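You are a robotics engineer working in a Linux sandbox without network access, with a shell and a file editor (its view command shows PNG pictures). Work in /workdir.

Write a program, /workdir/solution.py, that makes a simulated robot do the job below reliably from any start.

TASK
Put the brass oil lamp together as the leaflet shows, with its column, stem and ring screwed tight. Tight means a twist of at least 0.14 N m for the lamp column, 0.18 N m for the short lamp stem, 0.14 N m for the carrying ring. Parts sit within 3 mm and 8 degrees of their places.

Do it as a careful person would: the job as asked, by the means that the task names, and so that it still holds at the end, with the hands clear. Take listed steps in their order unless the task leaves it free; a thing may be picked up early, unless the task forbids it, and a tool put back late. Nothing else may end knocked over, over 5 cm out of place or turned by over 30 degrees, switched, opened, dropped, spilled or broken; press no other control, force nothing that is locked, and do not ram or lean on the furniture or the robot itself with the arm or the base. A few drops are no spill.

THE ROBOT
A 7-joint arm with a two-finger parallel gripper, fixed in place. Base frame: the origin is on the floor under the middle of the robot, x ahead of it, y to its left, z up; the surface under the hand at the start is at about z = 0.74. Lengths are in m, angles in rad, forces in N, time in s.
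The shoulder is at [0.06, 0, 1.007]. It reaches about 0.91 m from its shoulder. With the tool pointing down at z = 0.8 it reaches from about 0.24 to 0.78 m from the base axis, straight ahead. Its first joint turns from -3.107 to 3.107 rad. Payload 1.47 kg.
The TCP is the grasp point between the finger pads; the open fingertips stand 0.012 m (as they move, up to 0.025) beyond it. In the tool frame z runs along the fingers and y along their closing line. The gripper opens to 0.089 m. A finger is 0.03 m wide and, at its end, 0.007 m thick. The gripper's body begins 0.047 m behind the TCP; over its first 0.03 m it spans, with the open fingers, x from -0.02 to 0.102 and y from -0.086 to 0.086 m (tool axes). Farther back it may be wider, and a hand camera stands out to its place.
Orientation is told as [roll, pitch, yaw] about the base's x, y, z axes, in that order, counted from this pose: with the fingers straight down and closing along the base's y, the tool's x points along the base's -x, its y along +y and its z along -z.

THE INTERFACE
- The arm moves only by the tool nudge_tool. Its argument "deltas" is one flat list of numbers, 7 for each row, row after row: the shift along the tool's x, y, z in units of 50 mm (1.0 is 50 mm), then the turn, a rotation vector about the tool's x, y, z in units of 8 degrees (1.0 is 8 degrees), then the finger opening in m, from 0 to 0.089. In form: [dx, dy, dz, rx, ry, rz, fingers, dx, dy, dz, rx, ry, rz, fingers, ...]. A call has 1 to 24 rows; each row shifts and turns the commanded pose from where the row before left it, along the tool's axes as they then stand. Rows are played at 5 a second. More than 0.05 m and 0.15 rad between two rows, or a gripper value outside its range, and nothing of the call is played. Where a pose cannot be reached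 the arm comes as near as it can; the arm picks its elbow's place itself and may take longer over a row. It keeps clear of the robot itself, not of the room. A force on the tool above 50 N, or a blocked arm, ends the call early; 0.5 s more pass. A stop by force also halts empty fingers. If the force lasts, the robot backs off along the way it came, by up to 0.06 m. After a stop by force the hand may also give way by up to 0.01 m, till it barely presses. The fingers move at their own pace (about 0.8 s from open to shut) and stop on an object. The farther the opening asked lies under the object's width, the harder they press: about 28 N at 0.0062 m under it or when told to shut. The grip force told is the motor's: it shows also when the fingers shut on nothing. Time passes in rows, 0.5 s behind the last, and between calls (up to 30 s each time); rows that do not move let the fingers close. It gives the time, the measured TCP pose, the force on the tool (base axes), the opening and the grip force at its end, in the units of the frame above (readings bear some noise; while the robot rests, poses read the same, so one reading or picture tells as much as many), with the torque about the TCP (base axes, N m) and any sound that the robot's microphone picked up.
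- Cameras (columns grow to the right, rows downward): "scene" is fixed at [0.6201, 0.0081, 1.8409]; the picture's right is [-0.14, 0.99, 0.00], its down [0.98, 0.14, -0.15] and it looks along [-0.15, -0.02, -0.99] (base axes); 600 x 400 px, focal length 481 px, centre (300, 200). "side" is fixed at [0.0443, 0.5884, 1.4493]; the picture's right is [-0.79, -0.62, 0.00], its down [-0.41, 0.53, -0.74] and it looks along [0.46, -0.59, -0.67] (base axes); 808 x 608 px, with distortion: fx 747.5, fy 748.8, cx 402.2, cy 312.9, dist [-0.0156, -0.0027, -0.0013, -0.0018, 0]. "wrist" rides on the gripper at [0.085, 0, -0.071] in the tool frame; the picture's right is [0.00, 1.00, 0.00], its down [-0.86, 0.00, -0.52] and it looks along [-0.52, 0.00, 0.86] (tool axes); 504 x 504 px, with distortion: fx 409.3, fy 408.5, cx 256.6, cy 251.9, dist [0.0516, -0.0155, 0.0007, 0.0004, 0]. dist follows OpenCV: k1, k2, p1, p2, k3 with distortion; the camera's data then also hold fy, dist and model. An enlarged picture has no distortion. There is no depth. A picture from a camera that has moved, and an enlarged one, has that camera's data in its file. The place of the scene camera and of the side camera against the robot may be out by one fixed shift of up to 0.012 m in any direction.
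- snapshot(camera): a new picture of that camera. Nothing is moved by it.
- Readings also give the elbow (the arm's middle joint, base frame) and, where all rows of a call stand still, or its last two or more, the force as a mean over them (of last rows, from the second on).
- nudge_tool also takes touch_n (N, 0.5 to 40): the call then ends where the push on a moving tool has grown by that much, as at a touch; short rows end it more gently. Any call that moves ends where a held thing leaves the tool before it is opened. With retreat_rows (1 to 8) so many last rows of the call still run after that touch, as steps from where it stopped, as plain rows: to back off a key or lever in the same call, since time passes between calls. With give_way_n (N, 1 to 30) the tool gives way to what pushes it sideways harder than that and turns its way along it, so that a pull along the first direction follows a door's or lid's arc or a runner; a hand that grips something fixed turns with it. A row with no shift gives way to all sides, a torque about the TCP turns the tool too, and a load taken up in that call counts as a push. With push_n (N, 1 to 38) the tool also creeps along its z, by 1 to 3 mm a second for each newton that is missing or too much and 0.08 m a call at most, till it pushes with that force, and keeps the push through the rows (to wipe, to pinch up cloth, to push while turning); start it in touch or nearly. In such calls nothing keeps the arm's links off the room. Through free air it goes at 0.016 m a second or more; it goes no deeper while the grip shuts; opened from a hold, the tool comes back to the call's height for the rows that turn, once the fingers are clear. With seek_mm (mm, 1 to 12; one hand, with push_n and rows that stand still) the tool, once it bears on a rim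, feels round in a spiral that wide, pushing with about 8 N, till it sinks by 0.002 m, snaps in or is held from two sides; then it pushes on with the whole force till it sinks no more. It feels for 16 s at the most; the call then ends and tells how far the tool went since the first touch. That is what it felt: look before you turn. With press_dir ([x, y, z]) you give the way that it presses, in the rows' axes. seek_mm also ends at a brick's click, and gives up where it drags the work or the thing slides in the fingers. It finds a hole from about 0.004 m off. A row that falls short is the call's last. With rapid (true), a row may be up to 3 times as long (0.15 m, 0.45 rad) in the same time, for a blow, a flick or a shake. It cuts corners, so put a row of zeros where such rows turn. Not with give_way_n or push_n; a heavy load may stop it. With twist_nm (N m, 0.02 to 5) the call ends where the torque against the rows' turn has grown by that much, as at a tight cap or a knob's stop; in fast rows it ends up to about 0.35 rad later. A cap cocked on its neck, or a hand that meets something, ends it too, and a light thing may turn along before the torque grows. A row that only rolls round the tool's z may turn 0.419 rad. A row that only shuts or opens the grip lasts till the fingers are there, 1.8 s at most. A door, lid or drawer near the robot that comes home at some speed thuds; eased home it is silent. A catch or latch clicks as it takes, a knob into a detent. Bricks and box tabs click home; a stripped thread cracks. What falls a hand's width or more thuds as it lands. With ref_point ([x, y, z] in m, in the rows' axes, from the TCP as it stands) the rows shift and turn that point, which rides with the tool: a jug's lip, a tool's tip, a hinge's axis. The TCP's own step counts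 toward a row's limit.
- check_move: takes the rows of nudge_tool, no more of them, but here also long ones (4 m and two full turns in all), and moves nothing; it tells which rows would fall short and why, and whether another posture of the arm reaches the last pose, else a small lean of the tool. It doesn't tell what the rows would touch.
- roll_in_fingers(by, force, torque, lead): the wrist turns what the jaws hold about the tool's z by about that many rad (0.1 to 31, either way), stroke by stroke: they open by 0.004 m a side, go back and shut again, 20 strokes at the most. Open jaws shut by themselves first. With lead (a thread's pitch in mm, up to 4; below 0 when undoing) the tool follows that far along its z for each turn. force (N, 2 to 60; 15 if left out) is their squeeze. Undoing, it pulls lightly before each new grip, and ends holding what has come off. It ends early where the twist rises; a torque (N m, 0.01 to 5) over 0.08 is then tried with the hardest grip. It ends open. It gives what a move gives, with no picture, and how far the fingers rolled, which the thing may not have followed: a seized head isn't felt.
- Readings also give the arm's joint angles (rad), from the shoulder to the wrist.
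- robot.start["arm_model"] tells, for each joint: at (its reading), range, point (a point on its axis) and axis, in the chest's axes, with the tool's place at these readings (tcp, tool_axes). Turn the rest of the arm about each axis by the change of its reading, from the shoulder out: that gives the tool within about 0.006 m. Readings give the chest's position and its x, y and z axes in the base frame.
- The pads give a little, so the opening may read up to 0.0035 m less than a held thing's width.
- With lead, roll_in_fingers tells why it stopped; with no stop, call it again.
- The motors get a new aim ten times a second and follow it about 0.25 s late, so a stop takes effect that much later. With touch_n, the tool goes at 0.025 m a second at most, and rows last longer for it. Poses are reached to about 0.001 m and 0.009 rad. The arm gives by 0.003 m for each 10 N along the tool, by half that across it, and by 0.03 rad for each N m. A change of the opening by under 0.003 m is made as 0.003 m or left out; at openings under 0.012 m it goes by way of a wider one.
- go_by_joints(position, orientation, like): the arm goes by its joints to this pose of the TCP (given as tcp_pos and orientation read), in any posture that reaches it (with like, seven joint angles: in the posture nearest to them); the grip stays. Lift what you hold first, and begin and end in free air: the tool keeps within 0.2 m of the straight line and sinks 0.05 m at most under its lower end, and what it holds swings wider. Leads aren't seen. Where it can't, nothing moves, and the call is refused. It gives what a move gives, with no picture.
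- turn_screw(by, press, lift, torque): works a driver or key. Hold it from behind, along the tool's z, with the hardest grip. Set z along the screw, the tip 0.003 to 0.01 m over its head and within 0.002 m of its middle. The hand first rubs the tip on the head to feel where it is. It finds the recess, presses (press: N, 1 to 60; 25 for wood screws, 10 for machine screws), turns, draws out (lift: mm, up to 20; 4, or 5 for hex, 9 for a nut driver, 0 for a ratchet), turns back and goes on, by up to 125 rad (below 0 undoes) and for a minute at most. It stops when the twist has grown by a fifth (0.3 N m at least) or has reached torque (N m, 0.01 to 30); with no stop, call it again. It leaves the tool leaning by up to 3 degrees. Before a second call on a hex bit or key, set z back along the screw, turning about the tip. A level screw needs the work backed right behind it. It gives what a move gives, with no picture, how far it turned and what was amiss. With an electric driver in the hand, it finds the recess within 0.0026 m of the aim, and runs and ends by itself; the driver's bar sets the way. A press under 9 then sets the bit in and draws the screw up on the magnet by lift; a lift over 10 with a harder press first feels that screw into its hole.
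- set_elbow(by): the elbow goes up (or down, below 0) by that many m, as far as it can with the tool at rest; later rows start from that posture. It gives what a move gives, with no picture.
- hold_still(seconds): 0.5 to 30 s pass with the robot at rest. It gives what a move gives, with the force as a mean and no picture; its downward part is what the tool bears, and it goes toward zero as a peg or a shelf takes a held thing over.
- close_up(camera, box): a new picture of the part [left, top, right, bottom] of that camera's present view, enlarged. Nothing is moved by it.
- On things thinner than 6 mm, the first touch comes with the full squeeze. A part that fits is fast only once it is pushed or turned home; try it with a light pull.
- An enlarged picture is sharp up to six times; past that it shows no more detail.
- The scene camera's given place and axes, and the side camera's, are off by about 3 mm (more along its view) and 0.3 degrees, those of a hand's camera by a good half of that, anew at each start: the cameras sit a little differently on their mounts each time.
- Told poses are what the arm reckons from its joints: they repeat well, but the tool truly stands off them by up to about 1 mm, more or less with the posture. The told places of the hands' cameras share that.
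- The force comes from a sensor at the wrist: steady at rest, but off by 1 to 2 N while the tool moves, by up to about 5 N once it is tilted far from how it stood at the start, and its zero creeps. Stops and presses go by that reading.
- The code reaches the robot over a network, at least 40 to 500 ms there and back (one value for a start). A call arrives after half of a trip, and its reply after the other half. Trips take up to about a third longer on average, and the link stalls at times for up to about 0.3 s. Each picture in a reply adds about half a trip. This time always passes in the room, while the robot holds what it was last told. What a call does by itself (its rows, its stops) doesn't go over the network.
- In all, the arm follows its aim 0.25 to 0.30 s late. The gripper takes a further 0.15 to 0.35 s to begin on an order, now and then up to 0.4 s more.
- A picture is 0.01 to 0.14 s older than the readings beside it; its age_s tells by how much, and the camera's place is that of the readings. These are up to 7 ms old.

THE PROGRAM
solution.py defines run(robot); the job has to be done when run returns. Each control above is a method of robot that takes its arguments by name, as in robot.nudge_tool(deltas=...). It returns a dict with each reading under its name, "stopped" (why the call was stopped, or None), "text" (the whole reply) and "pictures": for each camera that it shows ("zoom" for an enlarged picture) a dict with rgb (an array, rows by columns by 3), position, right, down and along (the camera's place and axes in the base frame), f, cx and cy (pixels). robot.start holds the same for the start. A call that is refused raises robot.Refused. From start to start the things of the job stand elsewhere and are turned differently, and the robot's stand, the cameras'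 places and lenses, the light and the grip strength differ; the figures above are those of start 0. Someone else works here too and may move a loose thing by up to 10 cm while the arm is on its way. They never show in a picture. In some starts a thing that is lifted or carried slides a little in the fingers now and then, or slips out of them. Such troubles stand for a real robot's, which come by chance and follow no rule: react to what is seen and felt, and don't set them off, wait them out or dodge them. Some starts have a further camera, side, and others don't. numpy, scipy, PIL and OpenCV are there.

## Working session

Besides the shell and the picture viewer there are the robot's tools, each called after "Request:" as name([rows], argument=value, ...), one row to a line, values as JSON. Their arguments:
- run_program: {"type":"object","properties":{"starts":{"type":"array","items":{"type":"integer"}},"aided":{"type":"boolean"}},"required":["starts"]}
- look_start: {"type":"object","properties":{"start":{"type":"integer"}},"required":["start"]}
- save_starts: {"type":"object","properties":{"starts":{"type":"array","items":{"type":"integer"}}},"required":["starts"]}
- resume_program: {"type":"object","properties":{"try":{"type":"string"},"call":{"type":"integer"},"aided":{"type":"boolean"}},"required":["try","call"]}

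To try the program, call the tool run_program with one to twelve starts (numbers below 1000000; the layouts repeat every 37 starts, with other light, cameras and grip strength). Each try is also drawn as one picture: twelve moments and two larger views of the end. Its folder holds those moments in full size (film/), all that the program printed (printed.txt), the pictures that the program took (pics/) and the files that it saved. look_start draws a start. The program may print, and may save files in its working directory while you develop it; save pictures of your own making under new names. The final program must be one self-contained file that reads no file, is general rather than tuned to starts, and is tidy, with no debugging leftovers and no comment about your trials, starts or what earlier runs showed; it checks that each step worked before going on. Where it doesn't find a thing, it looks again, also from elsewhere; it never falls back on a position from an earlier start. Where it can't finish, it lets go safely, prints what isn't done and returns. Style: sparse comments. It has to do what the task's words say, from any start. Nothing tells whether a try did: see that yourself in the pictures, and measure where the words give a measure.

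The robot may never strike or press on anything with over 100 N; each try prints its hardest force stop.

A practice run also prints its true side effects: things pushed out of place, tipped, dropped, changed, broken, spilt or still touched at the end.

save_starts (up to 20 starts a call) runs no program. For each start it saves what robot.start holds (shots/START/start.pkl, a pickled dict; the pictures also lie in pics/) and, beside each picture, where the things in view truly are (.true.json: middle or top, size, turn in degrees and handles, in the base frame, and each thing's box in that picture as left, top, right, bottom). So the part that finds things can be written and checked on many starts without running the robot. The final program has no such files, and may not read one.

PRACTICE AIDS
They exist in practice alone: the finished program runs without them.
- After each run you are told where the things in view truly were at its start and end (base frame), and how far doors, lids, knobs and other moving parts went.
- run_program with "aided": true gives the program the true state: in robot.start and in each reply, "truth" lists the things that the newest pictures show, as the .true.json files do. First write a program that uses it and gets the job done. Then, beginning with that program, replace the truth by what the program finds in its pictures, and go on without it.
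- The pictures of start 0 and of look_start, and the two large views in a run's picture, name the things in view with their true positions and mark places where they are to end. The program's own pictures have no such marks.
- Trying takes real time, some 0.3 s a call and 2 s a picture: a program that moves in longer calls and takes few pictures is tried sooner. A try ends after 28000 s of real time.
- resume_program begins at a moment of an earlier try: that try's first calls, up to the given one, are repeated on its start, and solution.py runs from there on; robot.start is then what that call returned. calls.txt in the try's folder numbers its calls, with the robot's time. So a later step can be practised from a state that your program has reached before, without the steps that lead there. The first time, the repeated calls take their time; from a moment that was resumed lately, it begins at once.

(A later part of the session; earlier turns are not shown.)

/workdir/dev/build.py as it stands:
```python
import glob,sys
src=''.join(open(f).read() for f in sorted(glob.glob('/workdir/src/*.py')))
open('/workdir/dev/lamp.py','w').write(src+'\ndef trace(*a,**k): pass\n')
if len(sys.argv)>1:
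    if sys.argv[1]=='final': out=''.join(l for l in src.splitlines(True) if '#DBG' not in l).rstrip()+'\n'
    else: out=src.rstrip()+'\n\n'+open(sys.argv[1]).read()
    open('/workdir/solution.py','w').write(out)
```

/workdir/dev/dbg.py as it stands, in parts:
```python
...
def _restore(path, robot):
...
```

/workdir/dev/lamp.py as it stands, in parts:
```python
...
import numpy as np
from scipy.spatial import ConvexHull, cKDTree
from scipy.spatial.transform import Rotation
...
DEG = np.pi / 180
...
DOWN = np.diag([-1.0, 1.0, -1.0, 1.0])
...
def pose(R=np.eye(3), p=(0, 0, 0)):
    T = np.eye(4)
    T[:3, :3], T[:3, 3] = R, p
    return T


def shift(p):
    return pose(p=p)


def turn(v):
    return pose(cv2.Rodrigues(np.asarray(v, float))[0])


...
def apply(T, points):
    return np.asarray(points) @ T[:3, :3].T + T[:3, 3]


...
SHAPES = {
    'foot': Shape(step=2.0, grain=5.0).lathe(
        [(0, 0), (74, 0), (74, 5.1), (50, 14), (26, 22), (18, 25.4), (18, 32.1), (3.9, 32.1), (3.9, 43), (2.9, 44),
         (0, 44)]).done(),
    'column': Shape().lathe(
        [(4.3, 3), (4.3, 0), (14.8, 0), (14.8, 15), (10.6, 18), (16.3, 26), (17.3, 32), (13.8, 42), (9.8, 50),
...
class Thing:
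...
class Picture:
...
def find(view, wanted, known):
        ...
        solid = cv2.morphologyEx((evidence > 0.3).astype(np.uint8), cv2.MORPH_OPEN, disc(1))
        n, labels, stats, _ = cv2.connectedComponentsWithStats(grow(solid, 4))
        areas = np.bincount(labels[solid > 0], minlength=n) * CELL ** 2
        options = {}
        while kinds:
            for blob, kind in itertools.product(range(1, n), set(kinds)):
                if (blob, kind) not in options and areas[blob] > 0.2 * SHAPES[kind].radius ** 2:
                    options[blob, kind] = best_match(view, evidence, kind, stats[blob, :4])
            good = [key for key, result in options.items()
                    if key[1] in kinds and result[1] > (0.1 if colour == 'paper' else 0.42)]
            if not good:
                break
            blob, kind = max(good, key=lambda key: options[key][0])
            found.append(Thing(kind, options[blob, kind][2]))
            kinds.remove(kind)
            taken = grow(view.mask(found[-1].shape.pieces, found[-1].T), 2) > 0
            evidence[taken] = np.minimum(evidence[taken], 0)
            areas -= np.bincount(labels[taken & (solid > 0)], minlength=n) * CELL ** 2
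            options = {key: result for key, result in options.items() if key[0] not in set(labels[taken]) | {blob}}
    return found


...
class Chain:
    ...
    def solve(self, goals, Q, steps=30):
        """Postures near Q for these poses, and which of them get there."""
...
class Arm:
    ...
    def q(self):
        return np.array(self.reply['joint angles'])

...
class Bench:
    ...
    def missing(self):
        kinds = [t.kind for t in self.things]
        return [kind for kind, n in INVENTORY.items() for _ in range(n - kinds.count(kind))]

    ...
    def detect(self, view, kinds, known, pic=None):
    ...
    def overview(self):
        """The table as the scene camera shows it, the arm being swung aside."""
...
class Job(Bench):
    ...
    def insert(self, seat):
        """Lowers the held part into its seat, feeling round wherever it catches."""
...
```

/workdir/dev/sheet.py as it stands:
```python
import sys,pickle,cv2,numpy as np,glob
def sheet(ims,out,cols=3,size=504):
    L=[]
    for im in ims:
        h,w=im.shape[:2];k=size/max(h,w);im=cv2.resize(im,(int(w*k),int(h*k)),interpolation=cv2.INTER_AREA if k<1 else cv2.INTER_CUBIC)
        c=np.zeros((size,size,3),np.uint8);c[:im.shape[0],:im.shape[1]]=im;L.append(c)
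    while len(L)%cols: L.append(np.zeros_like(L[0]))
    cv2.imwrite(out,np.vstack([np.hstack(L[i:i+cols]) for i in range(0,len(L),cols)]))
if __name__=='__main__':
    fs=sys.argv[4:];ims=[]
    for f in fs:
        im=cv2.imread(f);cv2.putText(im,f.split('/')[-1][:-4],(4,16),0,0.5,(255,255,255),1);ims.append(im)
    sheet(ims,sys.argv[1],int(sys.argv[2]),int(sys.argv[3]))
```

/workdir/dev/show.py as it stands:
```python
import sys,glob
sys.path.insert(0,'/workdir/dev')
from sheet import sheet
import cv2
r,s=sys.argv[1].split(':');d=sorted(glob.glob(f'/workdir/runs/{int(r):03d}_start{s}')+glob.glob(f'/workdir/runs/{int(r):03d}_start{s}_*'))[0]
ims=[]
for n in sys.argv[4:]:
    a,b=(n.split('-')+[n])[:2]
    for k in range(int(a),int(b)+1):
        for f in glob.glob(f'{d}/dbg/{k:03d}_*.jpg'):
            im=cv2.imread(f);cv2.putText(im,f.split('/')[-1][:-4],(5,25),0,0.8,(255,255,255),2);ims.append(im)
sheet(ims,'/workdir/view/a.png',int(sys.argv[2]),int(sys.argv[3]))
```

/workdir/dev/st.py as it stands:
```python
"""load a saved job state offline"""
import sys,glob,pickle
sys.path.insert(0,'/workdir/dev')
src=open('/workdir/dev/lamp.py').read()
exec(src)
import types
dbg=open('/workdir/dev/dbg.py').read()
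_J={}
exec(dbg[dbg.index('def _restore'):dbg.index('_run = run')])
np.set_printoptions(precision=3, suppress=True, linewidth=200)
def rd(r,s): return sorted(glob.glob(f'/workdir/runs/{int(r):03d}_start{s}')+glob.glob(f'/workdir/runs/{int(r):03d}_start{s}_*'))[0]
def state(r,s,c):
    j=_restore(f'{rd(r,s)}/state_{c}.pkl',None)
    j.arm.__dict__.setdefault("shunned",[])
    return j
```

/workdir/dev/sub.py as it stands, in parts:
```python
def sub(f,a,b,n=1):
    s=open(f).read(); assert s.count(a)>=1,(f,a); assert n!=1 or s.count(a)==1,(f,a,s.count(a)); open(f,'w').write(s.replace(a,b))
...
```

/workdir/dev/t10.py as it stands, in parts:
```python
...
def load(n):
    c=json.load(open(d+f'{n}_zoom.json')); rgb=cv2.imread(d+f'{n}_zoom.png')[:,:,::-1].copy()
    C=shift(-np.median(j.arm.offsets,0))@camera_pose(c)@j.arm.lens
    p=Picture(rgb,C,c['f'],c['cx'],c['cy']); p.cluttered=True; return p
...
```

```bash
cd /workdir && cat dev/tscene.py dev/collect.py | head -80; sed -n 30,400p src/a_geom.py
```

```text
from viz import *
NAMES={'lamp foot':'foot','four-beaked oil font':'font','font lid':'lid','lamp column':'column','short lamp stem':'stem','carrying ring':'ring','lamp shade':'shade'}
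def scene_view(D):
    ch=Chain(D['start']);pics=[]
    for q,T,zs in D['scene']:
        for z in zs:
            p=topic(z);blank_arm(p,ch,q,T);pics.append(p)
    return plan_view(pics)
def outline(view,things):
    im=(255*(view.rgb[:,:,::-1]/255.)**0.8).astype(np.uint8)
    for t in things:
        cs,_=cv2.findContours(view.mask(t.shape.pieces,t.T),cv2.RETR_LIST,cv2.CHAIN_APPROX_NONE);cv2.drawContours(im,cs,-1,(255,0,255),1)
        cv2.putText(im,t.kind,tuple(view.project(t.centre).astype(int)+[10,-10]),0,0.5,(255,255,0),1)
    return im
if __name__=='__main__':
  ims=[]
  for s in map(int,sys.argv[1:]):
    D=data(s);t0=time.time();v=scene_view(D);t1=time.time()
    F=find(v,['leaflet','shade block','peg board','wick block'],[])
    F+=[Thing('shade',T) for b in F if b.kind=='shade block' for T in shades_in(b)]
    F+=find(v,['foot','font','lid','column','stem','ring']+['wick holder']*4,F)
    print(s,len(F),round(t1-t0,1),round(time.time()-t1,1))
    e=[]
    for x in D['truth']:
        k=NAMES.get(x['name'],x['name']);c=[(t.centre-x['centre'])*1000 for t in F if t.kind==k]
        e.append(k+':'+(str(np.round(min(c,key=np.linalg.norm)[:2]).astype(int)) if c else 'MISSING'))
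    print('  ',' '.join(e));ims.append(outline(v,F))
    pickle.dump([(t.kind,t.T) for t in F],open(f'/workdir/dev/found{s}.pkl','wb'))
  sheet(ims,'/workdir/view/a.png',2,900)
import pickle
NAMES={'lamp foot':'foot','four-beaked oil font':'font','font lid':'lid','lamp column':'column','short lamp stem':'stem','carrying ring':'ring','lamp shade':'shade'}
def run(robot):
    things=[];arm=Arm(robot,things);out={'scene':[],'looks':[],'cal':[],'start':{k:v for k,v in robot.start.items() if k!='pictures'}}
    truth=list(robot.start['truth'])
    def scene():
        pics=[]
        for box in ([0,0,300,200],[300,0,600,200],[0,200,300,400],[300,200,600,400]):
            r=robot.close_up(camera='scene',box=box);pics.append(r['pictures']['zoom'])
            for x in r['truth']:
                if not any(y['name']==x['name'] and y['centre']==x['centre'] for y in truth): truth.append(x)
        out['scene'].append((arm.q,arm.T,pics))
    scene()
    arm.slide([0,0,1.1-arm.T[2,3]],step=0.04)
    for a in (1.45,-1.45):
        T=frame(-Z,level(a),arm.chain.shoulder*[1,1,0]+0.46*level(a)+1.06*Z)
        arm.go_to_one([T],[0]);print(arm.reply['time_s'],arm.q);scene()
    get=lambda n:[np.array(x['centre']) for x in truth if x['name']==n]
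    foot=get('lamp foot')[0];font=get('four-beaked oil font')[0]
    things.append(Thing('foot',shift([*foot[:2],TABLE])))
    for c in get('lamp shade'): things.append(Thing('font',shift([*c[:2],0.81])))
    lf=[x for x in truth if x['name']=='leaflet']
    if lf:
        a=np.radians(lf[0]['yaw']+90);things.append(Thing('leaflet',shift(np.array([*lf[0]['centre'][:2],TABLE])-0.0965*level(a))@turn(a*Z)))
    def raw(p): return dict(rgb=p.rgb,C=p.C,f=p.f,middle=p.middle,seen=p.seen,tool=p.tool)
    for h in (0.83,0.93):
        out_=unit((foot-arm.chain.shoulder)*[1,1,0])
        goals=[frame(-Z*np.cos(t)+out_*np.sin(t),out_,[*foot[:2],0.77])@shift((0.77-h)*Z) for t in np.arange(0,40,5)*DEG]
        arm.go_to_one(goals,np.arange(8.))
        for q7 in ((-2.1,0,2.1) if h<0.9 else (2.1,0,-2.1)):
            q=arm.q;d=q7-q[6];q[6]=q7;arm.swing(q,arm.T@turn(d*Z))
            out['cal'].append(raw(arm.picture(foot,0.085)));print(arm.reply['time_s'],arm.q,arm.T[:3,3])
    todo=[x for x in truth if x['name'] in NAMES or x['name']=='wick holder']
    todo.sort(key=lambda x:heading(x['centre']))
    for x in todo:
        c=np.array(x['centre']);k=NAMES.get(x['name'],x['name']);pics=[]
        out_=unit((c-arm.chain.shoulder)*[1,1,0])
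        for sight,d in ((-Z,0.26),(unit(out_+0.6*np.cross(Z,out_)-Z),0.19)):
            try: arm.look(c,d,sight)
            except Setback as e: print(k,e);continue
            if d>0.2: pics.append(raw(arm.picture()))
            pics.append(raw(arm.picture(c,SHAPES[k].radius+0.015)))
        print(k,arm.reply['time_s'],arm.q)
        out['looks'].append((k,x,pics))
    out['truth']=truth
    pickle.dump(out,open('data.pkl','wb'))
    return v / (np.linalg.norm(v, axis=-1, keepdims=True) + 1e-12)


def pose(R=np.eye(3), p=(0, 0, 0)):
    T = np.eye(4)
    T[:3, :3], T[:3, 3] = R, p
    return T


def shift(p):
    return pose(p=p)


def turn(v):
    return pose(cv2.Rodrigues(np.asarray(v, float))[0])


def rotvec(T):
    return Rotation.from_matrix(T[..., :3, :3]).as_rotvec()


def apply(T, points):
    return np.asarray(points) @ T[:3, :3].T + T[:3, 3]


def frame(z, x_hint, p):
    z = unit(z)
    x = unit(x_hint - np.dot(x_hint, z) * z)
    return pose(np.c_[x, np.cross(z, x), z], p)


def about(point, motion):
    return shift(point) @ motion @ shift(-np.asarray(point))


def heading(v):
    return np.arctan2(v[1], v[0])


def level(angle):
    return np.array([np.cos(angle), np.sin(angle), 0.0])


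def slanted(lean, angle):
    """The direction that leans so far from straight down, toward this heading."""
    return np.sin(lean) * level(angle) - np.cos(lean) * Z


def swung(a, b):
    """The least turn that takes direction a to b."""
    axis = np.cross(a, b)
    return turn(unit(axis) * np.arctan2(np.linalg.norm(axis), a @ b))


def wrap(angle, period=2 * np.pi):
    return (angle + period / 2) % period - period / 2


def circle(n):
    return np.arange(n) * 2 * np.pi / n


# ---------------------------------------------------------------- shapes

class Shape:
    """Convex pieces for masks, rays and clearance, and edge samples for fitting. Built in mm."""

    def __init__(self, colour='brass', step=1.0, grain=3.0):
        self.colour, self.step, self.grain = colour, step, grain
        self.pieces, self.samples = [], []

    def edge(self, at, points, tangent, face_a, face_b, sharp):
        R = at[:3, :3].T
        vectors = [np.broadcast_to(v, points.shape) @ R for v in (tangent, face_a, face_b)]
        self.samples.append(np.c_[apply(at, points) * MM, np.hstack(vectors), np.full(len(points), sharp)])

    def stations(self, a, b):
        n = max(1, int(np.linalg.norm(b - a) / self.step))
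        return a + (np.arange(n)[:, None] + 0.5) / n * (b - a)

    def lathe(self, profile, at=np.eye(4), creases=True, solid=True):
        """A body of revolution; the profile (r, z) runs with the solid on its left."""
        def swept(v, angles):
            return np.c_[v[0] * np.cos(angles), v[0] * np.sin(angles), np.full(len(angles), v[1])]

        profile = np.array(profile, float)
        runs = unit(np.diff(profile, axis=0))
        faces = runs[:, ::-1] * [1, -1]
        for i, (a, b) in enumerate(zip(profile, profile[1:])):
            if i:
                angles = circle(int(2 * np.pi * a[0] / self.step) + 4)
                bend = np.arcsin(np.clip(runs[i] @ -faces[i - 1], -1, 1))
                sharp = np.sign(bend) * (1 + (creases and abs(bend) > 0.6))
                self.edge(at, swept(a, angles), swept((1, 0), angles + np.pi / 2),
                          swept(faces[i - 1], angles), swept(faces[i], angles), sharp)
            if b[1] != a[1]:
                angles, half = circle(48), np.pi / 48
                for p in self.stations(a, b):
                    self.edge(at, swept(p, angles), swept(runs[i], angles),
                              swept(faces[i], angles - half), swept(faces[i], angles + half), 1)
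            if solid and b[1] > a[1]:
                angles = circle(12 if max(a[0], b[0]) < 10 else 24)
                self.pieces.append(apply(at, np.r_[swept(a, angles), swept(b, angles)]) * MM)
        return self

    def rod(self, a, b, radius):
        a, b = np.array(a, float), np.array(b, float)
        at = frame(b - a, unit([1, 2, 3]), a)
        return self.lathe([(radius, 0), (radius, np.linalg.norm(b - a))], at)

    def prism(self, outline, low, high, at=np.eye(4), hole=False):
        """An outline (x, y), counter-clockwise, drawn out along z; a hole only has its top rim."""
        corners = np.c_[outline, np.zeros(len(outline))]
        runs = unit(np.roll(corners, -1, 0) - corners)
        faces = np.cross(runs, Z) * (-1 if hole else 1)
        for i, a in enumerate(corners):
            along = self.stations(a, corners[(i + 1) % len(corners)])
            self.edge(at, along + high * Z, runs[i], faces[i], Z, 2)
            if not hole:
                self.edge(at, along + low * Z, runs[i], faces[i], -Z, 2)
                self.edge(at, self.stations(a + low * Z, a + high * Z), Z, faces[i - 1], faces[i], 2)
        if not hole:
            self.pieces.append(apply(at, np.r_[corners + low * Z, corners + high * Z]) * MM)
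        return self

    def box(self, xs, ys, zs, at=np.eye(4), hole=False):
        return self.prism([(xs[0], ys[0]), (xs[1], ys[0]), (xs[1], ys[1]), (xs[0], ys[1])], *zs, at, hole)

    def done(self):
        hulls = [ConvexHull(piece) for piece in self.pieces]
        planes = [np.unique(hull.equations.round(6), axis=0) for hull in hulls]
        self.planes = np.vstack(planes)
        self.firsts = np.cumsum([0] + [len(p) for p in planes[:-1]])
        self.corners = np.vstack(self.pieces)
        self.centre = (self.corners.min(0) + self.corners.max(0)) / 2
        self.radius = np.linalg.norm(self.corners - self.centre, axis=1).max()
        self.samples = np.vstack(self.samples)
        self.samples = np.random.default_rng(0).permutation(self.samples[self.depth(self.samples[:, :3]) < 0.2 * MM])
        points = [self.corners]
        for a, b, c in np.vstack([hull.points[hull.simplices] for hull in hulls]):
            n = int(max(map(np.linalg.norm, (b - a, c - a, c - b))) / (self.grain * MM)) + 1
            i, j = np.tril_indices(n + 1)
            points.append(a + np.outer(i - j, b - a) / n + np.outer(j, c - a) / n)
        points = np.vstack(points)
        points = points[np.unique(np.round(points / (self.grain * MM)), axis=0, return_index=True)[1]]
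        self.points = points[self.depth(points) < 1.0 * MM]
        return self

    def depth(self, points):
        """How deep points lie inside the shape."""
        gaps = points @ self.planes[:, :3].T + self.planes[:, 3]
        return -np.maximum.reduceat(gaps, self.firsts, axis=1).min(1)

    def hides(self, points, eye):
        gaps = points @ self.planes[:, :3].T + self.planes[:, 3] + 0.15 * MM
        slopes = (eye - points) @ self.planes[:, :3].T + 1e-12
        crossings = -gaps / slopes
        enter = np.maximum.reduceat(np.where(slopes < 0, crossings, 0), self.firsts, axis=1)
        leave = np.minimum.reduceat(np.where(slopes > 0, crossings, 1), self.firsts, axis=1)
        return (np.maximum(enter, 0) < np.minimum(leave, 1)).any(1)

    def outline(self, eye):
        """Edge samples facing the eye: points, normals across the line of sight, and which are silhouette."""
        s = self.samples
        sight = eye - s[:, :3]
        a, b = (sight * s[:, 6:9]).sum(1) > 0, (sight * s[:, 9:12]).sum(1) > 0
        rim = (a != b) & (s[:, 12] > 0)
        keep = rim | (a & b & (abs(s[:, 12]) == 2))
        s, sight, rim = s[keep], unit(sight[keep]), rim[keep]
        across = np.cross(s[:, 3:6], sight)
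        keep = np.linalg.norm(across, axis=1) > 0.35
        across = unit(across) * np.sign((across * (s[:, 6:9] + s[:, 9:12])).sum(1))[:, None]
        return s[keep, :3], across[keep], rim[keep]


UPRIGHT = turn(90 * DEG * X)
CUPS = [shift(78 * MM * level(angle)) for angle in circle(4) + 45 * DEG]
SLOTS = [turn(angle * Z) @ shift(66 * MM * X) @ turn(90 * DEG * Z) for angle in circle(2)]


def font_shape():
    s = Shape().lathe([(0, 0), (14, 0), (27, 5), (37, 14.5), (40, 21), (40, 34.3), (36.9, 34.3), (36.9, 30)])
    s.lathe([(8, 12), (8, 34.3), (4.4, 34.3), (4.4, 30)])
    for cup in CUPS:
        u = unit(cup[:3, 3])
        s.rod(34 * u + 12.5 * Z, 58 * u + 9.5 * Z, 6).rod(58 * u + 9.5 * Z, 78 * u + 14 * Z, 6)
        s.lathe([(5.8, 15.3), (8.5, 21.5), (8.5, 36.3), (5.4, 36.3), (5.4, 30)], shift(78 * u))
    for at in (np.eye(4), turn(np.pi * Z)):
        s.box((38, 60), (-4, 4), (19, 22), at).box((60.1, 71.9), (-9.4, 9.4), (15, 36.2), at)
        s.box((63, 69), (-6.5, 6.5), (15, 36.2), at, hole=True)
    s.done()
    reach = np.linalg.norm(s.points[:, :2], axis=1)
    s.points[(reach > 8.1 * MM) & (reach < 36 * MM) & (s.points[:, 2] > 24 * MM), 2] = 24 * MM  # room in the bowl
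    return s


def ring_shape():
    s = Shape().lathe([(4.3, 3), (4.3, 0), (10.9, 0), (10.9, 15), (6.8, 20), (0, 20)])
    at = shift(42 * Z) @ UPRIGHT
    section = [(19.8 + 3.8 * np.cos(a), 3.8 * np.sin(a)) for a in np.arange(18) * np.pi / 8]
    s.lathe(section, at, creases=False, solid=False)
    for angle in circle(24):
        ends = [r * level(angle + side) + z * Z for side in (0, np.pi / 12) for r, z in section[:16:2]]
        s.pieces.append(apply(at, ends) * MM)
    return s.done()


def shade_shape():
    half = [(6.4, 30.5), (19, 39), (27, 54), (28, 86), (14, 87)]
    s = Shape(grain=2.0).box((-5.6, 5.6), (-2.7, 2.7), (0, 36))
    return s.prism(half + [(0, 95)] + [(-x, z) for x, z in half[::-1]], -0.9, 0.9, UPRIGHT).done()


def block_shape(length, width, height, pegs=()):
    s = Shape('wood', 4.0, 5.0).box((-length / 2, length / 2), (-width / 2, width / 2), (0, height))
    for x in pegs:
        s.rod((x, 0, height), (x, 0, 23), 3.5)
    return s.done()


def leaflet_shape():
    """Its origin is the middle of its front edge, and x points behind it."""
    s = Shape('paper', 10.0, 10.0).box((0, 3), (-210, 210), (0, 297), turn(27 * DEG * Y) @ shift(1.5 * Z))
    return s.box((10, 193), (-210, 210), (0, 3)).done()


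SHAPES = {
    'foot': Shape(step=2.0, grain=5.0).lathe(
        [(0, 0), (74, 0), (74, 5.1), (50, 14), (26, 22), (18, 25.4), (18, 32.1), (3.9, 32.1), (3.9, 43), (2.9, 44),
         (0, 44)]).done(),
    'column': Shape().lathe(
        [(4.3, 3), (4.3, 0), (14.8, 0), (14.8, 15), (10.6, 18), (16.3, 26), (17.3, 32), (13.8, 42), (9.8, 50),
         (15.9, 55), (15.9, 60), (3.8, 60), (3.8, 124.6), (2.8, 125.6), (0, 125.6)]).done(),
    'font': font_shape(),
    'lid': Shape().lathe(
        [(0, 0), (36, 0), (41, 1.5), (41, 2.4), (12, 8.3), (12, 19.3), (11, 20.3), (4.4, 20.3), (4.4, 17)]).done(),
    'stem': Shape().lathe(
        [(4.3, 3), (4.3, 0), (12.35, 0), (12.35, 15), (8.8, 18), (13.35, 26), (11.8, 33), (7.8, 42), (10.9, 46),
         (10.9, 50.1), (3.7, 50.1), (3.7, 61), (2.7, 62), (0, 62)]).done(),
    'ring': ring_shape(),
    'wick holder': Shape('small brass', 0.6, 2.0).lathe(
        [(0, 0), (2.9, 0), (3.9, 1), (3.9, 12), (7.5, 12), (7.5, 24), (3.2, 26.3), (3.2, 35), (2.3, 37),
         (0, 37)]).done(),
    'shade': shade_shape(),
    'shade block': block_shape(140, 50, 22),
    'peg board': block_shape(220, 60, 12, (-75, 0, 75)),
    'wick block': block_shape(170, 44, 19),
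    'leaflet': leaflet_shape(),
}
ROUND = ('foot', 'column', 'lid', 'stem', 'wick holder')


class Thing:
    def __init__(self, kind, T):
        self.kind, self.shape, self.T = kind, SHAPES[kind], T
        self.fitted = self.tight = self.checked = False

    @property
    def centre(self):
        return apply(self.T, self.shape.centre)

    @property
    def points(self):
        return apply(self.T, self.shape.points)

    @property
    def upright(self):
        return self.T[2, 2] > 0.95

    @property
    def flat(self):
        return self.kind == 'shade' and abs(self.T[2, 1]) > 0.99 and self.centre[2] < TABLE + 4 * MM

    @property
    def aloft(self):
        return self.centre[2] > TABLE + 0.08


# ---------------------------------------------------------------- the hand's shape

def fingertip(width):
    """How far the fingertips stand beyond the TCP at this opening."""
    return np.interp(width / MM, [0, 15, 30, 50, 70, 89], [24, 25, 24.5, 22.5, 18.5, 12]) * MM


def hand_boxes(width):
    """The hand as boxes (x, y and z limits) in the tool frame; the first four are the fingers."""
    h, t = width / MM / 2, fingertip(width) / MM
    finger = [(-15, 15, h, h + 7, t - 40, t), (-9, 9, h, h + 13, t - 45, t - 9),
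              (-14, 14, h + 2, h + 18, t - 60, t - 40), (-8, 8, h, h + 32, t - 75, t - 55),
              (-8, 8, h, h + 52, t - 100, t - 64)]
    boxes = [box for a, b, c, d, e, f in finger for box in ((a, b, c, d, e, f), (a, b, -d, -c, e, f))]
    boxes += [(-27, 27, -52, 52, -90, -46), (-40, 40, -53, 53, -180, -80), (-59, -30, -20, 20, -121, -78),
              (71, 111, -16, 16, -102, -61), (30, 82, -12, 12, -132, -83), (-44, 44, -56, 44, -290, -180)]
    return np.array(boxes, float).reshape(-1, 3, 2) * MM


BOX_CORNERS = np.array(list(itertools.product((0, 1), repeat=3)))


def box_corners(boxes):
    return boxes[:, np.arange(3), BOX_CORNERS]


def box_distance(boxes, points, limit=0.03):
    """The least distance of any point from any box, up to a limit; below zero inside one."""
    points = np.ascontiguousarray(points.T)
    for group in (boxes[:10], boxes[10:]):
        if len(group):
            inside = (points > group[..., 0].min(0)[:, None] - limit) & (points < group[..., 1].max(0)[:, None] + limit)
            near = points[:, inside[0] & inside[1] & inside[2]]
            out = np.array([np.maximum(group[:, k, :1] - near[k], near[k] - group[:, k, 1:]) for k in range(3)])
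            most = out.max(0)
            close = most < limit
            distances = np.linalg.norm(np.maximum(out[:, close], 0), axis=0) + np.minimum(most[close], 0)
            limit = distances.min(initial=limit)
    return limit
```

```bash
cd /workdir && cat src/b_vision.py; cat runs/060_start43/printed.txt | head -20; ls runs
```

```text
# ---------------------------------------------------------------- pictures

class Picture:
    def __init__(self, rgb, C, f, cx, cy, seen=None):
        self.rgb, self.C, self.f, self.middle = rgb, C, f, np.array([cx, cy]) - 0.5
        self.seen = np.ones(rgb.shape[:2], np.uint8) if seen is None else seen
        self.tool = None  #DBG
        self.blurred, self.cluttered = {}, False

    @property
    def eye(self):
        return self.C[:3, 3]

    def project(self, points):
        v = (np.asarray(points) - self.eye) @ self.C[:3, :3]
        return np.clip(self.middle + self.f * v[..., :2] / np.maximum(v[..., 2:], 0.01), -2e4, 2e4)

    def on_plane(self, pixels, height):
        v = (np.asarray(pixels, float) - self.middle) / self.f
        ray = v @ self.C[:3, :2].T + self.C[:3, 2]
        return self.eye + ray * (height - self.eye[2]) / np.minimum(ray[..., 2:], -0.2)

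    def shows(self, points):
        u, v = np.round(self.project(points)).astype(int).T
        h, w = self.seen.shape
        return (u > 1) & (u < w - 2) & (v > 1) & (v < h - 2) & (self.seen[v.clip(0, h - 1), u.clip(0, w - 1)] > 0)

    def mask(self, pieces, T=np.eye(4)):
        mask = np.zeros(self.seen.shape, np.uint8)
        for piece in pieces:
            fill(mask, self.project(apply(T, piece)))
        return mask

    def blank(self, pieces, T=np.eye(4), border=2):
        self.seen[grow(self.mask(pieces, T), border) > 0] = 0

    def smooth(self, sigma):
        sigma = round(2 * sigma) / 2
        if sigma not in self.blurred:
            self.blurred[sigma] = cv2.GaussianBlur(self.rgb.astype(np.float32), (0, 0), max(sigma, 0.7))
        return self.blurred[sigma]


def fill(mask, pixels):
    cv2.fillConvexPoly(mask, cv2.convexHull(np.round(pixels * 8).astype(np.int32)), 1, shift=3)


def disc(radius):
    return cv2.getStructuringElement(cv2.MORPH_ELLIPSE, (2 * radius + 1, 2 * radius + 1))


def grow(mask, radius):
    return cv2.dilate(mask, disc(radius))


def ramp(value, low, high):
    return np.clip((value - low) / (high - low), 0, 1)


def yellowness(rgb):
    r, g, b = np.moveaxis(np.asarray(rgb, np.float32), -1, 0)
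    return (r + g - 2 * b) / (r + g + 2 * b + 12)


def likeness(rgb, colour):
    """From 0 to 1: how much each pixel looks like this material."""
    r, g, b = np.moveaxis(np.asarray(rgb, np.float32), -1, 0)
    yellow, red = yellowness(rgb), (r - g) / (r + g + 12)
    if colour == 'brass':
        return ramp(yellow + 0.3 * np.maximum(0.17 - red, 0) * (yellow > 0.2), 0.38, 0.54)
    if colour == 'small brass':
        return np.maximum(ramp(yellow, 0.2, 0.36), likeness(rgb, 'paper') * ramp(b, 110, 150))
    if colour == 'wood':
        return ramp(yellow, 0.08, 0.18) * ramp(-yellow, -0.54, -0.42) * ramp(red, 0.0, 0.06)
    if colour == 'table':
        return ramp(-red, 0.03, 0.09) * ramp(-yellow, -0.3, -0.2)
    return ramp(np.minimum(r, b), 70, 105) * ramp(-abs(yellow), -0.2, -0.12) * ramp(red, -0.09, -0.05)


# ---------------------------------------------------------------- fitting edges

def edge_clues(pic, thing, others, reach):
    """Sample points of a thing's edges, their normals, and the picture's steps across them within reach."""
    points, across, rim = thing.shape.outline(apply(inverse(thing.T), pic.eye))
    points, across = apply(thing.T, points), across @ thing.T[:3, :3].T
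    keep = np.flatnonzero(pic.shows(points))[:600]
    sight = unit(thing.centre - pic.eye)
    for other in dict.fromkeys([thing, *others]):
        aside = np.linalg.norm(np.cross(other.centre - pic.eye, sight))
        if len(keep) and aside < thing.shape.radius + other.shape.radius:
            back = inverse(other.T)
            probe = points[keep] + 0.2 * MM * across[keep] * rim[keep, None]
            keep = keep[~other.shape.hides(apply(back, probe), apply(back, pic.eye))]
    if len(keep) < 8:
        return None
    points, across, rim = points[keep], across[keep], rim[keep]
    pixel = np.median((points - pic.eye) @ pic.C[:3, 2]) / pic.f
    step = max(reach / 16, 0.6 * pixel)
    n = int(reach / step) + 6
    offsets = np.arange(-n, n + 1) * step
    uv = pic.project(points[:, None] + offsets[:, None] * across[:, None]).astype(np.float32)
    strip = cv2.remap(pic.smooth(0.7 * step / pixel), uv, None, cv2.INTER_LINEAR, borderMode=cv2.BORDER_REPLICATE)
    seen = cv2.remap(pic.seen, uv, None, cv2.INTER_NEAREST)
    slope = np.linalg.norm(strip[:, 2:] - strip[:, :-2], axis=2)
    before, slope, after = slope[:, 2:-4], slope[:, 3:-3], slope[:, 4:-2]
    peak = (slope > before) & (slope >= after) & (seen[:, 4:-4] > 0)
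    places = offsets[4:-4] + step * 0.5 * (after - before) / np.maximum(2 * slope - before - after, 1e-3) * peak
    like = likeness(strip, thing.shape.colour)
    drop = like[:, :-8] - like[:, 8:]
    contrast = slope / (np.linalg.norm(strip[:, 4:-4], axis=2) + 40)
    strength = contrast ** 2 / (contrast ** 2 + 0.07 ** 2)
    strength *= peak * np.where(rim[:, None], np.clip(0.3 + 0.7 * drop, 0.3 if pic.cluttered else 0.03, 1), 0.3)
    return points, across, rim, places, strength, pixel


def twist_rows(points, across, centre, axes):
    return np.c_[across @ axes, np.cross(points - centre, across) @ axes]


def moved(T, twist, centre, axes):
    return shift(axes @ twist[:3]) @ about(centre, turn(axes @ twist[3:6])) @ T


def fit(pics, things, slack, others=(), reach=5 * MM, axes=np.eye(3), lens=None):
    """Moves things, as one body, onto their edges in the pictures; gives how well these bear them out.

    slack is how far they may be off along and about the axes. With lens, the same for the hand camera's
    mount, the pictures' cameras are corrected too.
    """
    prior = 1 / np.square(np.r_[slack, [] if lens is None else lens])
    total = np.zeros(len(prior))
    for span in [max(reach / 1.7 ** i, 0.9 * MM) for i in range(int(np.log(reach / MM) / np.log(1.7)) + 3)]:
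        centre, views = things[0].centre, []
        for pic, thing in itertools.product(pics, things):
            clues = edge_clues(pic, thing, [*things, *others], span)
            if clues:
                rows = twist_rows(*clues[:2], centre, axes)
                if lens is not None:
                    rows = np.c_[rows, -twist_rows(*clues[:2], pic.eye, pic.C[:3, :3])]
                views.append((rows, *clues[3:]))
        change = np.zeros(len(prior))
        for narrow in (0.5, 0.5, 0.4, 0.4, 0.3, 0.3, 0.25, 0.25):
            H, g = np.diag(prior), -prior * total
            for rows, places, strength, pixel in views:
                sigma = max(narrow * span, 0.8 * pixel)
                pull = strength * np.exp(-0.5 * ((places - (rows @ change)[:, None]) / sigma) ** 2)
                mass = pull.sum(1) + 1e-9
                weight = mass / (mass + 0.15) * min(0.3, 60 / len(rows)) / sigma ** 2
                H = H + (rows.T * weight) @ rows
                g = g + rows.T @ (weight * (pull * places).sum(1) / mass)
            change = np.linalg.solve(H, g)
        total += change
        for thing in things:
            thing.T = moved(thing.T, change, centre, axes)
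        if lens is not None:
            for pic in pics:
                pic.C = pic.C @ shift(change[6:9]) @ turn(change[9:])
    return support(pics, things, others)


def support(pics, things, others=()):
    """The share of the things' silhouette that lies on a step in the pictures; nan if too little is in view."""
    hits = []
    for pic, thing in itertools.product(pics, things):
        clues = edge_clues(pic, thing, [*things, *others], 1.5 * MM)
        if clues:
            _, _, rim, places, strength, pixel = clues
            near = abs(places) < max(0.5 * MM * thing.shape.step ** 0.7, 1.2 * pixel)
            hits.extend(ramp((strength * near).max(1), 0.03, 0.2)[rim | pic.cluttered])
    return np.mean(hits) if len(hits) > 20 else np.nan


Setback: no column is to be found.
Setback: the column does not sit in its place.
Setback: the column slipped out of the fingers.
Setback: the column cannot be made out.
Setback: no column is to be found.
Setback: the column does not sit in its place.
The column is tight at 0.24 N m.
Setback: the stem cannot be made out.
The stem is tight at 0.31 N m.
Setback: the ring has shifted in the fingers.
The ring is tight at 0.45 N m.
002_start0
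003_start1
004_start0
005_start0
006_start0
007_start0
008_start0
009_start0
010_start0
011_start0
012_start0
013_start0
014_start0
015_start4
016_start0
016_start4
017_start0
017_start4
018_start1
018_start13
018_start14
018_start18
018_start3
018_start9
019_start0
020_start0
021_start0
022_start0
023_start0
024_start1
024_start2
024_start3
025_start18
025_start4
025_start5
026_start18
026_start4
026_start5
027_start4
027_start7
028_start7
029_start7
030_start7
031_start7
032_start7
033_start7
034_start7
035_start7
036_start0
037_start0
038_start0
039_start7
040_start7
041_start7
042_start7
043_start10
043_start11
043_start6
043_start8
044_start6
045_start0
045_start12
045_start13
045_start14
045_start4
045_start9
046_start0
047_start0
048_start15
048_start16
048_start17
048_start19
048_start2
048_start7
049_start0
050_start15
051_start15
052_start15
053_start15
054_start15
055_start19
056_start19
057_start19
058_start38
058_start40
058_start41
058_start42
058_start47
058_start48
059_start40
060_start43
060_start45
060_start53
060_start55
060_start77
060_start85
```

```bash
cd /workdir && cat > dev/tsurvey.py <<'E'
"""replays the first survey of whole runs offline and compares with the layout's truth"""
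from st import *
import json, os, time
from PIL import Image
NAMES={'lamp foot':'foot','four-beaked oil font':'font','font lid':'lid','lamp column':'column','short lamp stem':'stem','carrying ring':'ring','lamp shade':'shade'}
class Fake:
    class Refused(Exception): pass
    def __init__(s,d,job):
        s.job=job; s.z=sorted(glob.glob(d+'/pics/*_zoom.png'))
    def close_up(s,camera,box):
        f=s.z.pop(0); j=json.load(open(f[:-3]+'json')); j['rgb']=np.array(Image.open(f).convert('RGB'))
        return {'pictures':{'zoom':j}}
    def rep(s,T,q):
        a=s.job.arm
        return dict(a.reply,tcp_pos=T[:3,3].tolist(),orientation=Rotation.from_matrix((T@DOWN)[:3,:3]).as_euler('xyz').tolist(),stopped=None,text='',**{'joint angles':list(q)})
    def nudge_tool(s,deltas,**k):
        a=s.job.arm;T=a.T
        for r in np.reshape(deltas,(-1,7)): T=T@shift(r[:3]*0.05)@turn(r[3:6]*8*DEG)
        return s.rep(T,a.chain.solve([T],[a.q])[0][0])
    def go_by_joints(s,position,orientation,like):
        return s.rep(pose(Rotation.from_euler('xyz',orientation).as_matrix(),position)@DOWN,like)
def view_of(d):
    c='/workdir/dev/tmp/views/'+os.path.basename(d)+'.pkl'
    if os.path.exists(c):
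        o=Picture.__new__(Picture);o.__dict__.update(pickle.load(open(c,'rb')));return o
    j=_restore(d+'/state_0.pkl',None);j.arm.__dict__.setdefault('shunned',[]);j.arm.robot=Fake(d,j)
    v=j.overview();os.makedirs(os.path.dirname(c),exist_ok=True);pickle.dump(v.__dict__,open(c,'wb'));return v
def truth(n):
    out=[]
    for f in glob.glob(f'/workdir/shots/{n%37}/pics/*.true.json'):
        for x in json.load(open(f))['things']:
            e=(NAMES.get(x['name'],x['name']),x['centre'])
            if e not in out: out.append(e)
    return out
from st import _restore
if __name__=='__main__':
    for d in sorted(glob.glob('/workdir/runs/*/state_0.pkl')):
        d=os.path.dirname(d);r=int(os.path.basename(d)[:3]);n=int(d.split('start')[1].split('_')[0])
        if r<int(sys.argv[1]): continue
        try: v=view_of(d)
        except Exception as e: print(d,'skip',repr(e));continue
        j=_restore(d+'/state_0.pkl',None);j.__dict__.setdefault('emptied',[]);t0=time.time()
        F=j.detect(v,j.missing(),[]);e=[]
        for k,c in truth(n):
            if k=='leaflet': continue
            m=min([np.linalg.norm((t.centre-c)[:2]) for t in F if t.kind==k],default=9)
            if m>0.022: e.append(f'{k}:{m:.3f}')
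        print(os.path.basename(d),len(F),round(time.time()-t0,1),e,flush=True)
E
cd dev && python3 tsurvey.py 40 2>&1 | tail -50
```

```text
043_start10 16 3.9 []
043_start11 16 3.4 []
043_start6 16 3.2 []
043_start8 16 3.5 []
044_start6 16 3.4 []
045_start0 16 3.2 []
045_start12 16 3.8 []
045_start13 16 2.7 []
045_start14 16 3.7 []
045_start4 16 3.4 []
045_start9 16 3.2 []
048_start15 16 3.3 []
048_start16 16 3.3 []
048_start17 16 3.0 []
048_start19 16 3.1 []
048_start2 16 3.0 []
048_start7 15 3.4 ['ring:9.000']
058_start38 16 4.1 []
058_start40 16 3.1 []
058_start41 16 3.5 []
058_start42 16 3.1 []
058_start47 16 2.9 []
058_start48 16 3.6 []
060_start43 15 3.6 ['column:9.000', 'stem:0.317']
060_start45 16 2.9 []
060_start53 16 3.5 []
060_start55 16 2.8 []
060_start77 16 2.7 []
060_start85 16 2.9 []
```

```bash
cd /workdir/dev && cat sub.py && cat > tmp/opt.py <<'E'
import sys; sys.path.insert(0,'/workdir/dev')
from tsurvey import *
import st
bm=st.best_match
def spy(view,ev,kind,box):
    r=bm(view,ev,kind,box)
    if SHAPES[kind].colour=='brass' and r[1]>0.25: print(kind,box,round(r[0]),round(r[1],2),apply(r[2],SHAPES[kind].centre))
    return r
st.best_match=spy
for d in sys.argv[1:]:
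    d='/workdir/runs/'+d;print(d)
    j=st._restore(d+'/state_0.pkl',None);j.detect(view_of(d),j.missing(),[])
E
python3 tmp/opt.py 060_start43 044_start6
```

```text
def sub(f,a,b,n=1):
    s=open(f).read(); assert s.count(a)>=1,(f,a); assert n!=1 or s.count(a)==1,(f,a,s.count(a)); open(f,'w').write(s.replace(a,b))
A,B,C,D,P,F=['/workdir/src/%s.py'%x for x in ('a_geom','b_vision','c_find','d_arm','e_plan','f_job')]
/workdir/runs/060_start43
ring [517 323  54 106] 116 0.31 [ 0.342 -0.269  0.748]
column [517 323  54 106] 654 0.58 [ 0.371 -0.273  0.756]
stem [517 323  54 106] 713 0.82 [ 0.344 -0.263  0.754]
font [845 334 135 132] 4075 0.76 [0.398 0.185 0.758]
ring [845 334 135 132] 524 0.63 [0.418 0.184 0.748]
column [845 334 135 132] 1111 0.73 [0.381 0.172 0.756]
stem [845 334 135 132] 660 0.76 [0.376 0.195 0.754]
lid [845 334 135 132] 3130 0.92 [0.403 0.194 0.75 ]
ring [1070  377   66   70] 603 0.66 [0.421 0.428 0.748]
column [1070  377   66   70] 727 0.65 [0.426 0.413 0.803]
stem [1070  377   66   70] 694 0.75 [0.407 0.414 0.754]
lid [1070  377   66   70] 1559 0.65 [0.417 0.437 0.75 ]
foot [664 394 126 128] 10692 0.96 [ 0.474 -0.041  0.762]
font [664 394 126 128] 2878 0.64 [ 0.479 -0.039  0.758]
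ring [664 394 126 128] 528 0.63 [ 0.498 -0.087  0.748]
column [664 394 126 128] 983 0.7 [ 0.473 -0.071  0.756]
stem [664 394 126 128] 658 0.77 [ 0.497 -0.096  0.754]
lid [664 394 126 128] 2773 0.87 [ 0.463 -0.072  0.75 ]
ring [322 475  54  54] 516 0.63 [ 0.529 -0.513  0.748]
stem [399 556  54  44] 579 0.71 [ 0.618 -0.417  0.754]
/workdir/runs/044_start6
ring [518 333  54 110] 165 0.36 [ 0.353 -0.264  0.748]
column [518 333  54 110] 1129 0.76 [ 0.384 -0.272  0.756]
stem [518 333  54 110] 686 0.8 [ 0.359 -0.263  0.754]
font [846 344 137 135] 5427 0.87 [0.413 0.186 0.758]
ring [846 344 137 135] 526 0.62 [0.401 0.203 0.748]
column [846 344 137 135] 1131 0.73 [0.421 0.169 0.756]
stem [846 344 137 135] 659 0.76 [0.388 0.196 0.754]
lid [846 344 137 135] 3027 0.9 [0.418 0.2   0.75 ]
ring [1069  387   70   72] 630 0.67 [0.438 0.428 0.748]
column [1069  387   70   72] 787 0.66 [0.431 0.412 0.803]
stem [1069  387   70   72] 716 0.76 [0.433 0.411 0.754]
lid [1069  387   70   72] 2469 0.82 [0.431 0.437 0.75 ]
foot [663 405 130 129] 10938 0.97 [ 0.49  -0.039  0.762]
font [663 405 130 129] 3074 0.66 [ 0.494 -0.033  0.758]
ring [663 405 130 129] 518 0.63 [ 0.54  -0.053  0.748]
column [663 405 130 129] 1025 0.72 [ 0.481 -0.048  0.756]
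stem [663 405 130 129] 684 0.79 [ 0.426 -0.048  0.754]
lid [663 405 130 129] 2821 0.87 [ 0.521 -0.056  0.75 ]
ring [321 486  56  58] 753 0.77 [ 0.544 -0.514  0.748]
stem [321 486  56  58] 124 0.33 [ 0.539 -0.503  0.754]
ring [397 569  56  45] 102 0.28 [ 0.63  -0.422  0.748]
column [397 569  56  45] 145 0.33 [ 0.633 -0.422  0.803]
stem [397 569  56  45] 854 0.86 [ 0.635 -0.416  0.754]
```

```bash
cd /workdir/dev && python3 - <<'E'
from sub import *
sub(A,"from scipy.spatial import ConvexHull","from scipy.optimize import linear_sum_assignment\nfrom scipy.spatial import ConvexHull")
sub(C,'''            good = [key for key, result in options.items()
                    if key[1] in kinds and result[1] > (0.1 if colour == 'paper' else 0.42)]
            if not good:
                break
            blob, kind = max(good, key=lambda key: options[key][0])
            found.append(Thing(kind, options[blob, kind][2]))
            kinds.remove(kind)
''','''            good = {key: gain for key, (gain, quality, _) in options.items()
                    if quality > (0.1 if colour == 'paper' else 0.42)}
            gains = np.array([[good.get((blob, kind), 0) for kind in kinds] for blob in range(n)])
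            if not gains.any():
                break
            blob, i = max(zip(*linear_sum_assignment(gains, maximize=True)), key=lambda pair: gains[pair])
            found.append(Thing(kinds[i], options[blob, kinds.pop(i)][2]))
''')
E
cd .. && python3 dev/build.py dev/dbg.py && cd dev && python3 tsurvey.py 20 2>&1 | tail -50
```

```text
020_start0 16 2.6 []
024_start1 16 3.2 []
024_start2 16 2.7 []
024_start3 16 2.3 []
025_start18 16 3.2 []
025_start4 16 3.7 []
025_start5 16 3.2 []
026_start18 16 3.5 []
026_start4 16 3.8 []
026_start5 16 3.3 []
027_start4 16 3.7 []
027_start7 15 4.4 ['ring:9.000']
043_start10 16 4.5 []
043_start11 16 3.2 []
043_start6 16 3.3 []
043_start8 16 3.6 []
044_start6 16 3.4 []
045_start0 16 3.2 []
045_start12 16 4.0 []
045_start13 16 3.9 []
045_start14 16 3.8 []
045_start4 16 3.7 []
045_start9 16 3.5 []
048_start15 16 3.4 []
048_start16 16 2.9 []
048_start17 16 2.9 []
048_start19 16 3.0 []
048_start2 16 3.0 []
048_start7 15 3.0 ['ring:9.000']
058_start38 16 3.9 []
058_start40 16 2.7 []
058_start41 16 3.0 []
058_start42 16 2.8 []
058_start47 16 2.7 []
058_start48 16 2.9 []
060_start43 16 3.3 []
060_start45 16 2.9 []
060_start53 16 4.2 []
060_start55 16 3.8 []
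060_start77 16 2.7 []
060_start85 16 2.9 []
```

```bash
cd /workdir/dev && python3 - <<'E'
from sub import *
sub(C,'''            found.append(Thing(kinds[i], options[blob, kinds.pop(i)][2]))
''','''            kind = kinds.pop(i)
            found.append(Thing(kind, options[blob, kind][2]))
''')
E
cd ..; grep -a "NOTE tight" runs/060*/trace.txt | cut -c1-220; grep -a -B6 "NOTE tight ring" runs/060_start43/trace.txt | cut -c1-200; grep -al "crack" runs/*/trace.txt runs/*/printed.txt
```

```text
runs/060_start43/trace.txt: 525.8 c337 NOTE tight column True 0.189 0.01 [0.17 0.18 0.21 0.23 0.24] 
runs/060_start43/trace.txt: 752.9 c475 NOTE tight stem True 0.243 0 [0.19 0.21 0.22 0.22 0.23 0.31] 
runs/060_start43/trace.txt: 899.1 c563 NOTE tight ring True 0.243 0 [0.18 0.21 0.23 0.23 0.23 0.23 0.23 0.45] 
runs/060_start45/trace.txt: 165.0 c93 NOTE tight column True 0.189 0 [0.16 0.18 0.2  0.22 0.24] 
runs/060_start45/trace.txt: 370.6 c219 NOTE tight stem True 0.243 0 [0.11 0.15 0.18 0.21 0.19 0.16 0.18 0.21 0.22 0.25 0.28 0.25] 
runs/060_start45/trace.txt: 512.4 c303 NOTE tight ring True 0.243 0 [0.12 0.13 0.14 0.15 0.17 0.18 0.19 0.18 0.19 0.2  0.24 0.27 0.33] 
runs/060_start53/trace.txt: 192.2 c115 NOTE tight column True 0.189 0 [0.22 0.24] 
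runs/060_start53/trace.txt: 370.9 c237 NOTE tight stem True 0.243 0.01 [0.22 0.27 0.31] 
runs/060_start53/trace.txt: 525.8 c336 NOTE tight ring True 0.243 0.02 [0.15 0.19 0.21 0.21 0.23 0.22 0.23 0.37] 
runs/060_start55/trace.txt: 144.9 c93 NOTE tight column True 0.189 0 [0.13 0.15 0.18 0.2  0.22 0.24] 
runs/060_start55/trace.txt: 350.1 c228 NOTE tight stem True 0.243 -0.01 [0.03 0.04 0.03 0.08 0.11 0.12 0.15 0.16 0.15 0.22 0.22 0.24 0.23 0.24 0.29 0.31] 
runs/060_start55/trace.txt: 483.2 c314 NOTE tight ring True 0.243 -0.01 [0.14 0.17 0.16 0.18 0.2  0.21 0.21 0.21 0.21 0.21 0.3  0.37] 
runs/060_start77/trace.txt: 217.7 c117 NOTE tight column True 0.189 0 [0.19 0.21 0.23] 
runs/060_start77/trace.txt: 476.4 c241 NOTE tight stem True 0.243 0.01 [0.21 0.21 0.21 0.24 0.29 0.32] 
runs/060_start77/trace.txt: 663.9 c339 NOTE tight ring True 0.243 0.01 [0.15 0.19 0.2  0.21 0.22 0.14 0.31] 
runs/060_start85/trace.txt: 150.1 c101 NOTE tight column False 0.189 0.01 [0.02 0.03 0.02 0.02 0.02 0.03 0.03 0.03 0.04 0.04 0.03 0.03 0.03 0.02 0.03 0.02 0.02 0.02 0.03 0.03 0.03 0.04 0.03 0.03 0.02 0.02] 
runs/060_start85/trace.txt: 201.5 c127 NOTE tight column True 0.189 0 [0.15 0.17 0.2  0.23 0.25] 
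runs/060_start85/trace.txt: 390.6 c255 NOTE tight stem True 0.243 -0.01 [0.16 0.17 0.2  0.22 0.23 0.24 0.23 0.26 0.29 0.31] 
runs/060_start85/trace.txt: 540.7 c345 NOTE tight ring True 0.243 0 [0.12 0.13 0.15 0.16 0.18 0.22 0.21 0.2  0.22 0.12 0.14 0.12 0.18 0.29 0.32] 
 892.2 c558 twist 0.04 0.039 [0.05 0.05 0.23] [-1.3  0.5  3.9] [476.2 -40.2 993.6] 0.0078 0.291 
 893.6 c559 twist 0.04 0.04 [0.03 0.01 0.23] [-1.5  0.7  4. ] [476.2 -40.2 993.6] 0.0078 0.332 
 895.0 c560 twist 0.04 0.04 [0.03 0.06 0.23] [-1.2  1.   3.9] [476.2 -40.2 993.6] 0.0078 0.372 
 896.4 c561 twist 0.04 0.033 [0.08 0.08 0.23] [-0.9  0.9  4.1] [476.2 -40.2 993.6] 0.0078 0.405 
 897.7 c562 twist 0.04 0.043 [0.05 0.11 0.23] [-0.6  1.4  4.1] [476.3 -40.2 993.6] 0.0078 0.447 
 899.1 c563 twist 0.04 0.034 [0.   0.07 0.45] [-1.1  0.7  4. ] [476.3 -40.2 993.6] 0.0081 0.483 
 899.1 c563 NOTE tight ring True 0.243 0 [0.18 0.21 0.23 0.23 0.23 0.23 0.23 0.45] 
```

```bash
cd /workdir; awk '$1>186 && $1<222' runs/060_start43/trace.txt | cut -c1-220; python3 dev/show.py 60:43 3 530 40 41 42 60 61 62
```

```text
 189.0 c126 doubtful [('stem', 0.51, array([ 0.347, -0.256,  0.762])), ('column', 0.77, array([ 0.372, -0.272,  0.761]))] #39
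 192.2 c129 locate column 0.9643 [ 0.373 -0.274  0.762] 84.49 #40
 192.2 c129 plan column 4.403 13 
 201.6 c132 pick column 0.8951 [-0.016  0.018 -0.646] lean 5.169 [-0.011  0.007] 0.035 [-0.572 -0.056 -0.188  2.583  0.07   0.534 -0.49 ] #41
 208.2 c135 shut 0.0348 27.7 [ 0.   0.3 -0.3] [-0.383 -0.459  1.125] 
 209.9 c136 stopped: stopped in row 5: the held thing left the tool; the commanded pose is now the measured one [-0.1  0.   0.1] [-0.02 -0.02  0.  ] 
 209.9 c136 DROP time_s: 209.9
 209.9 c136 SETBACK the column slipped out of the fingers 
 209.9 c136 -- 
 209.9 c136 -- 
 209.9 c136 -- 
 209.9 c136 -- 
 209.9 c136 -- 
 209.9 c136 -- 
 219.7 c147 survey; missing ['column'] #42
```

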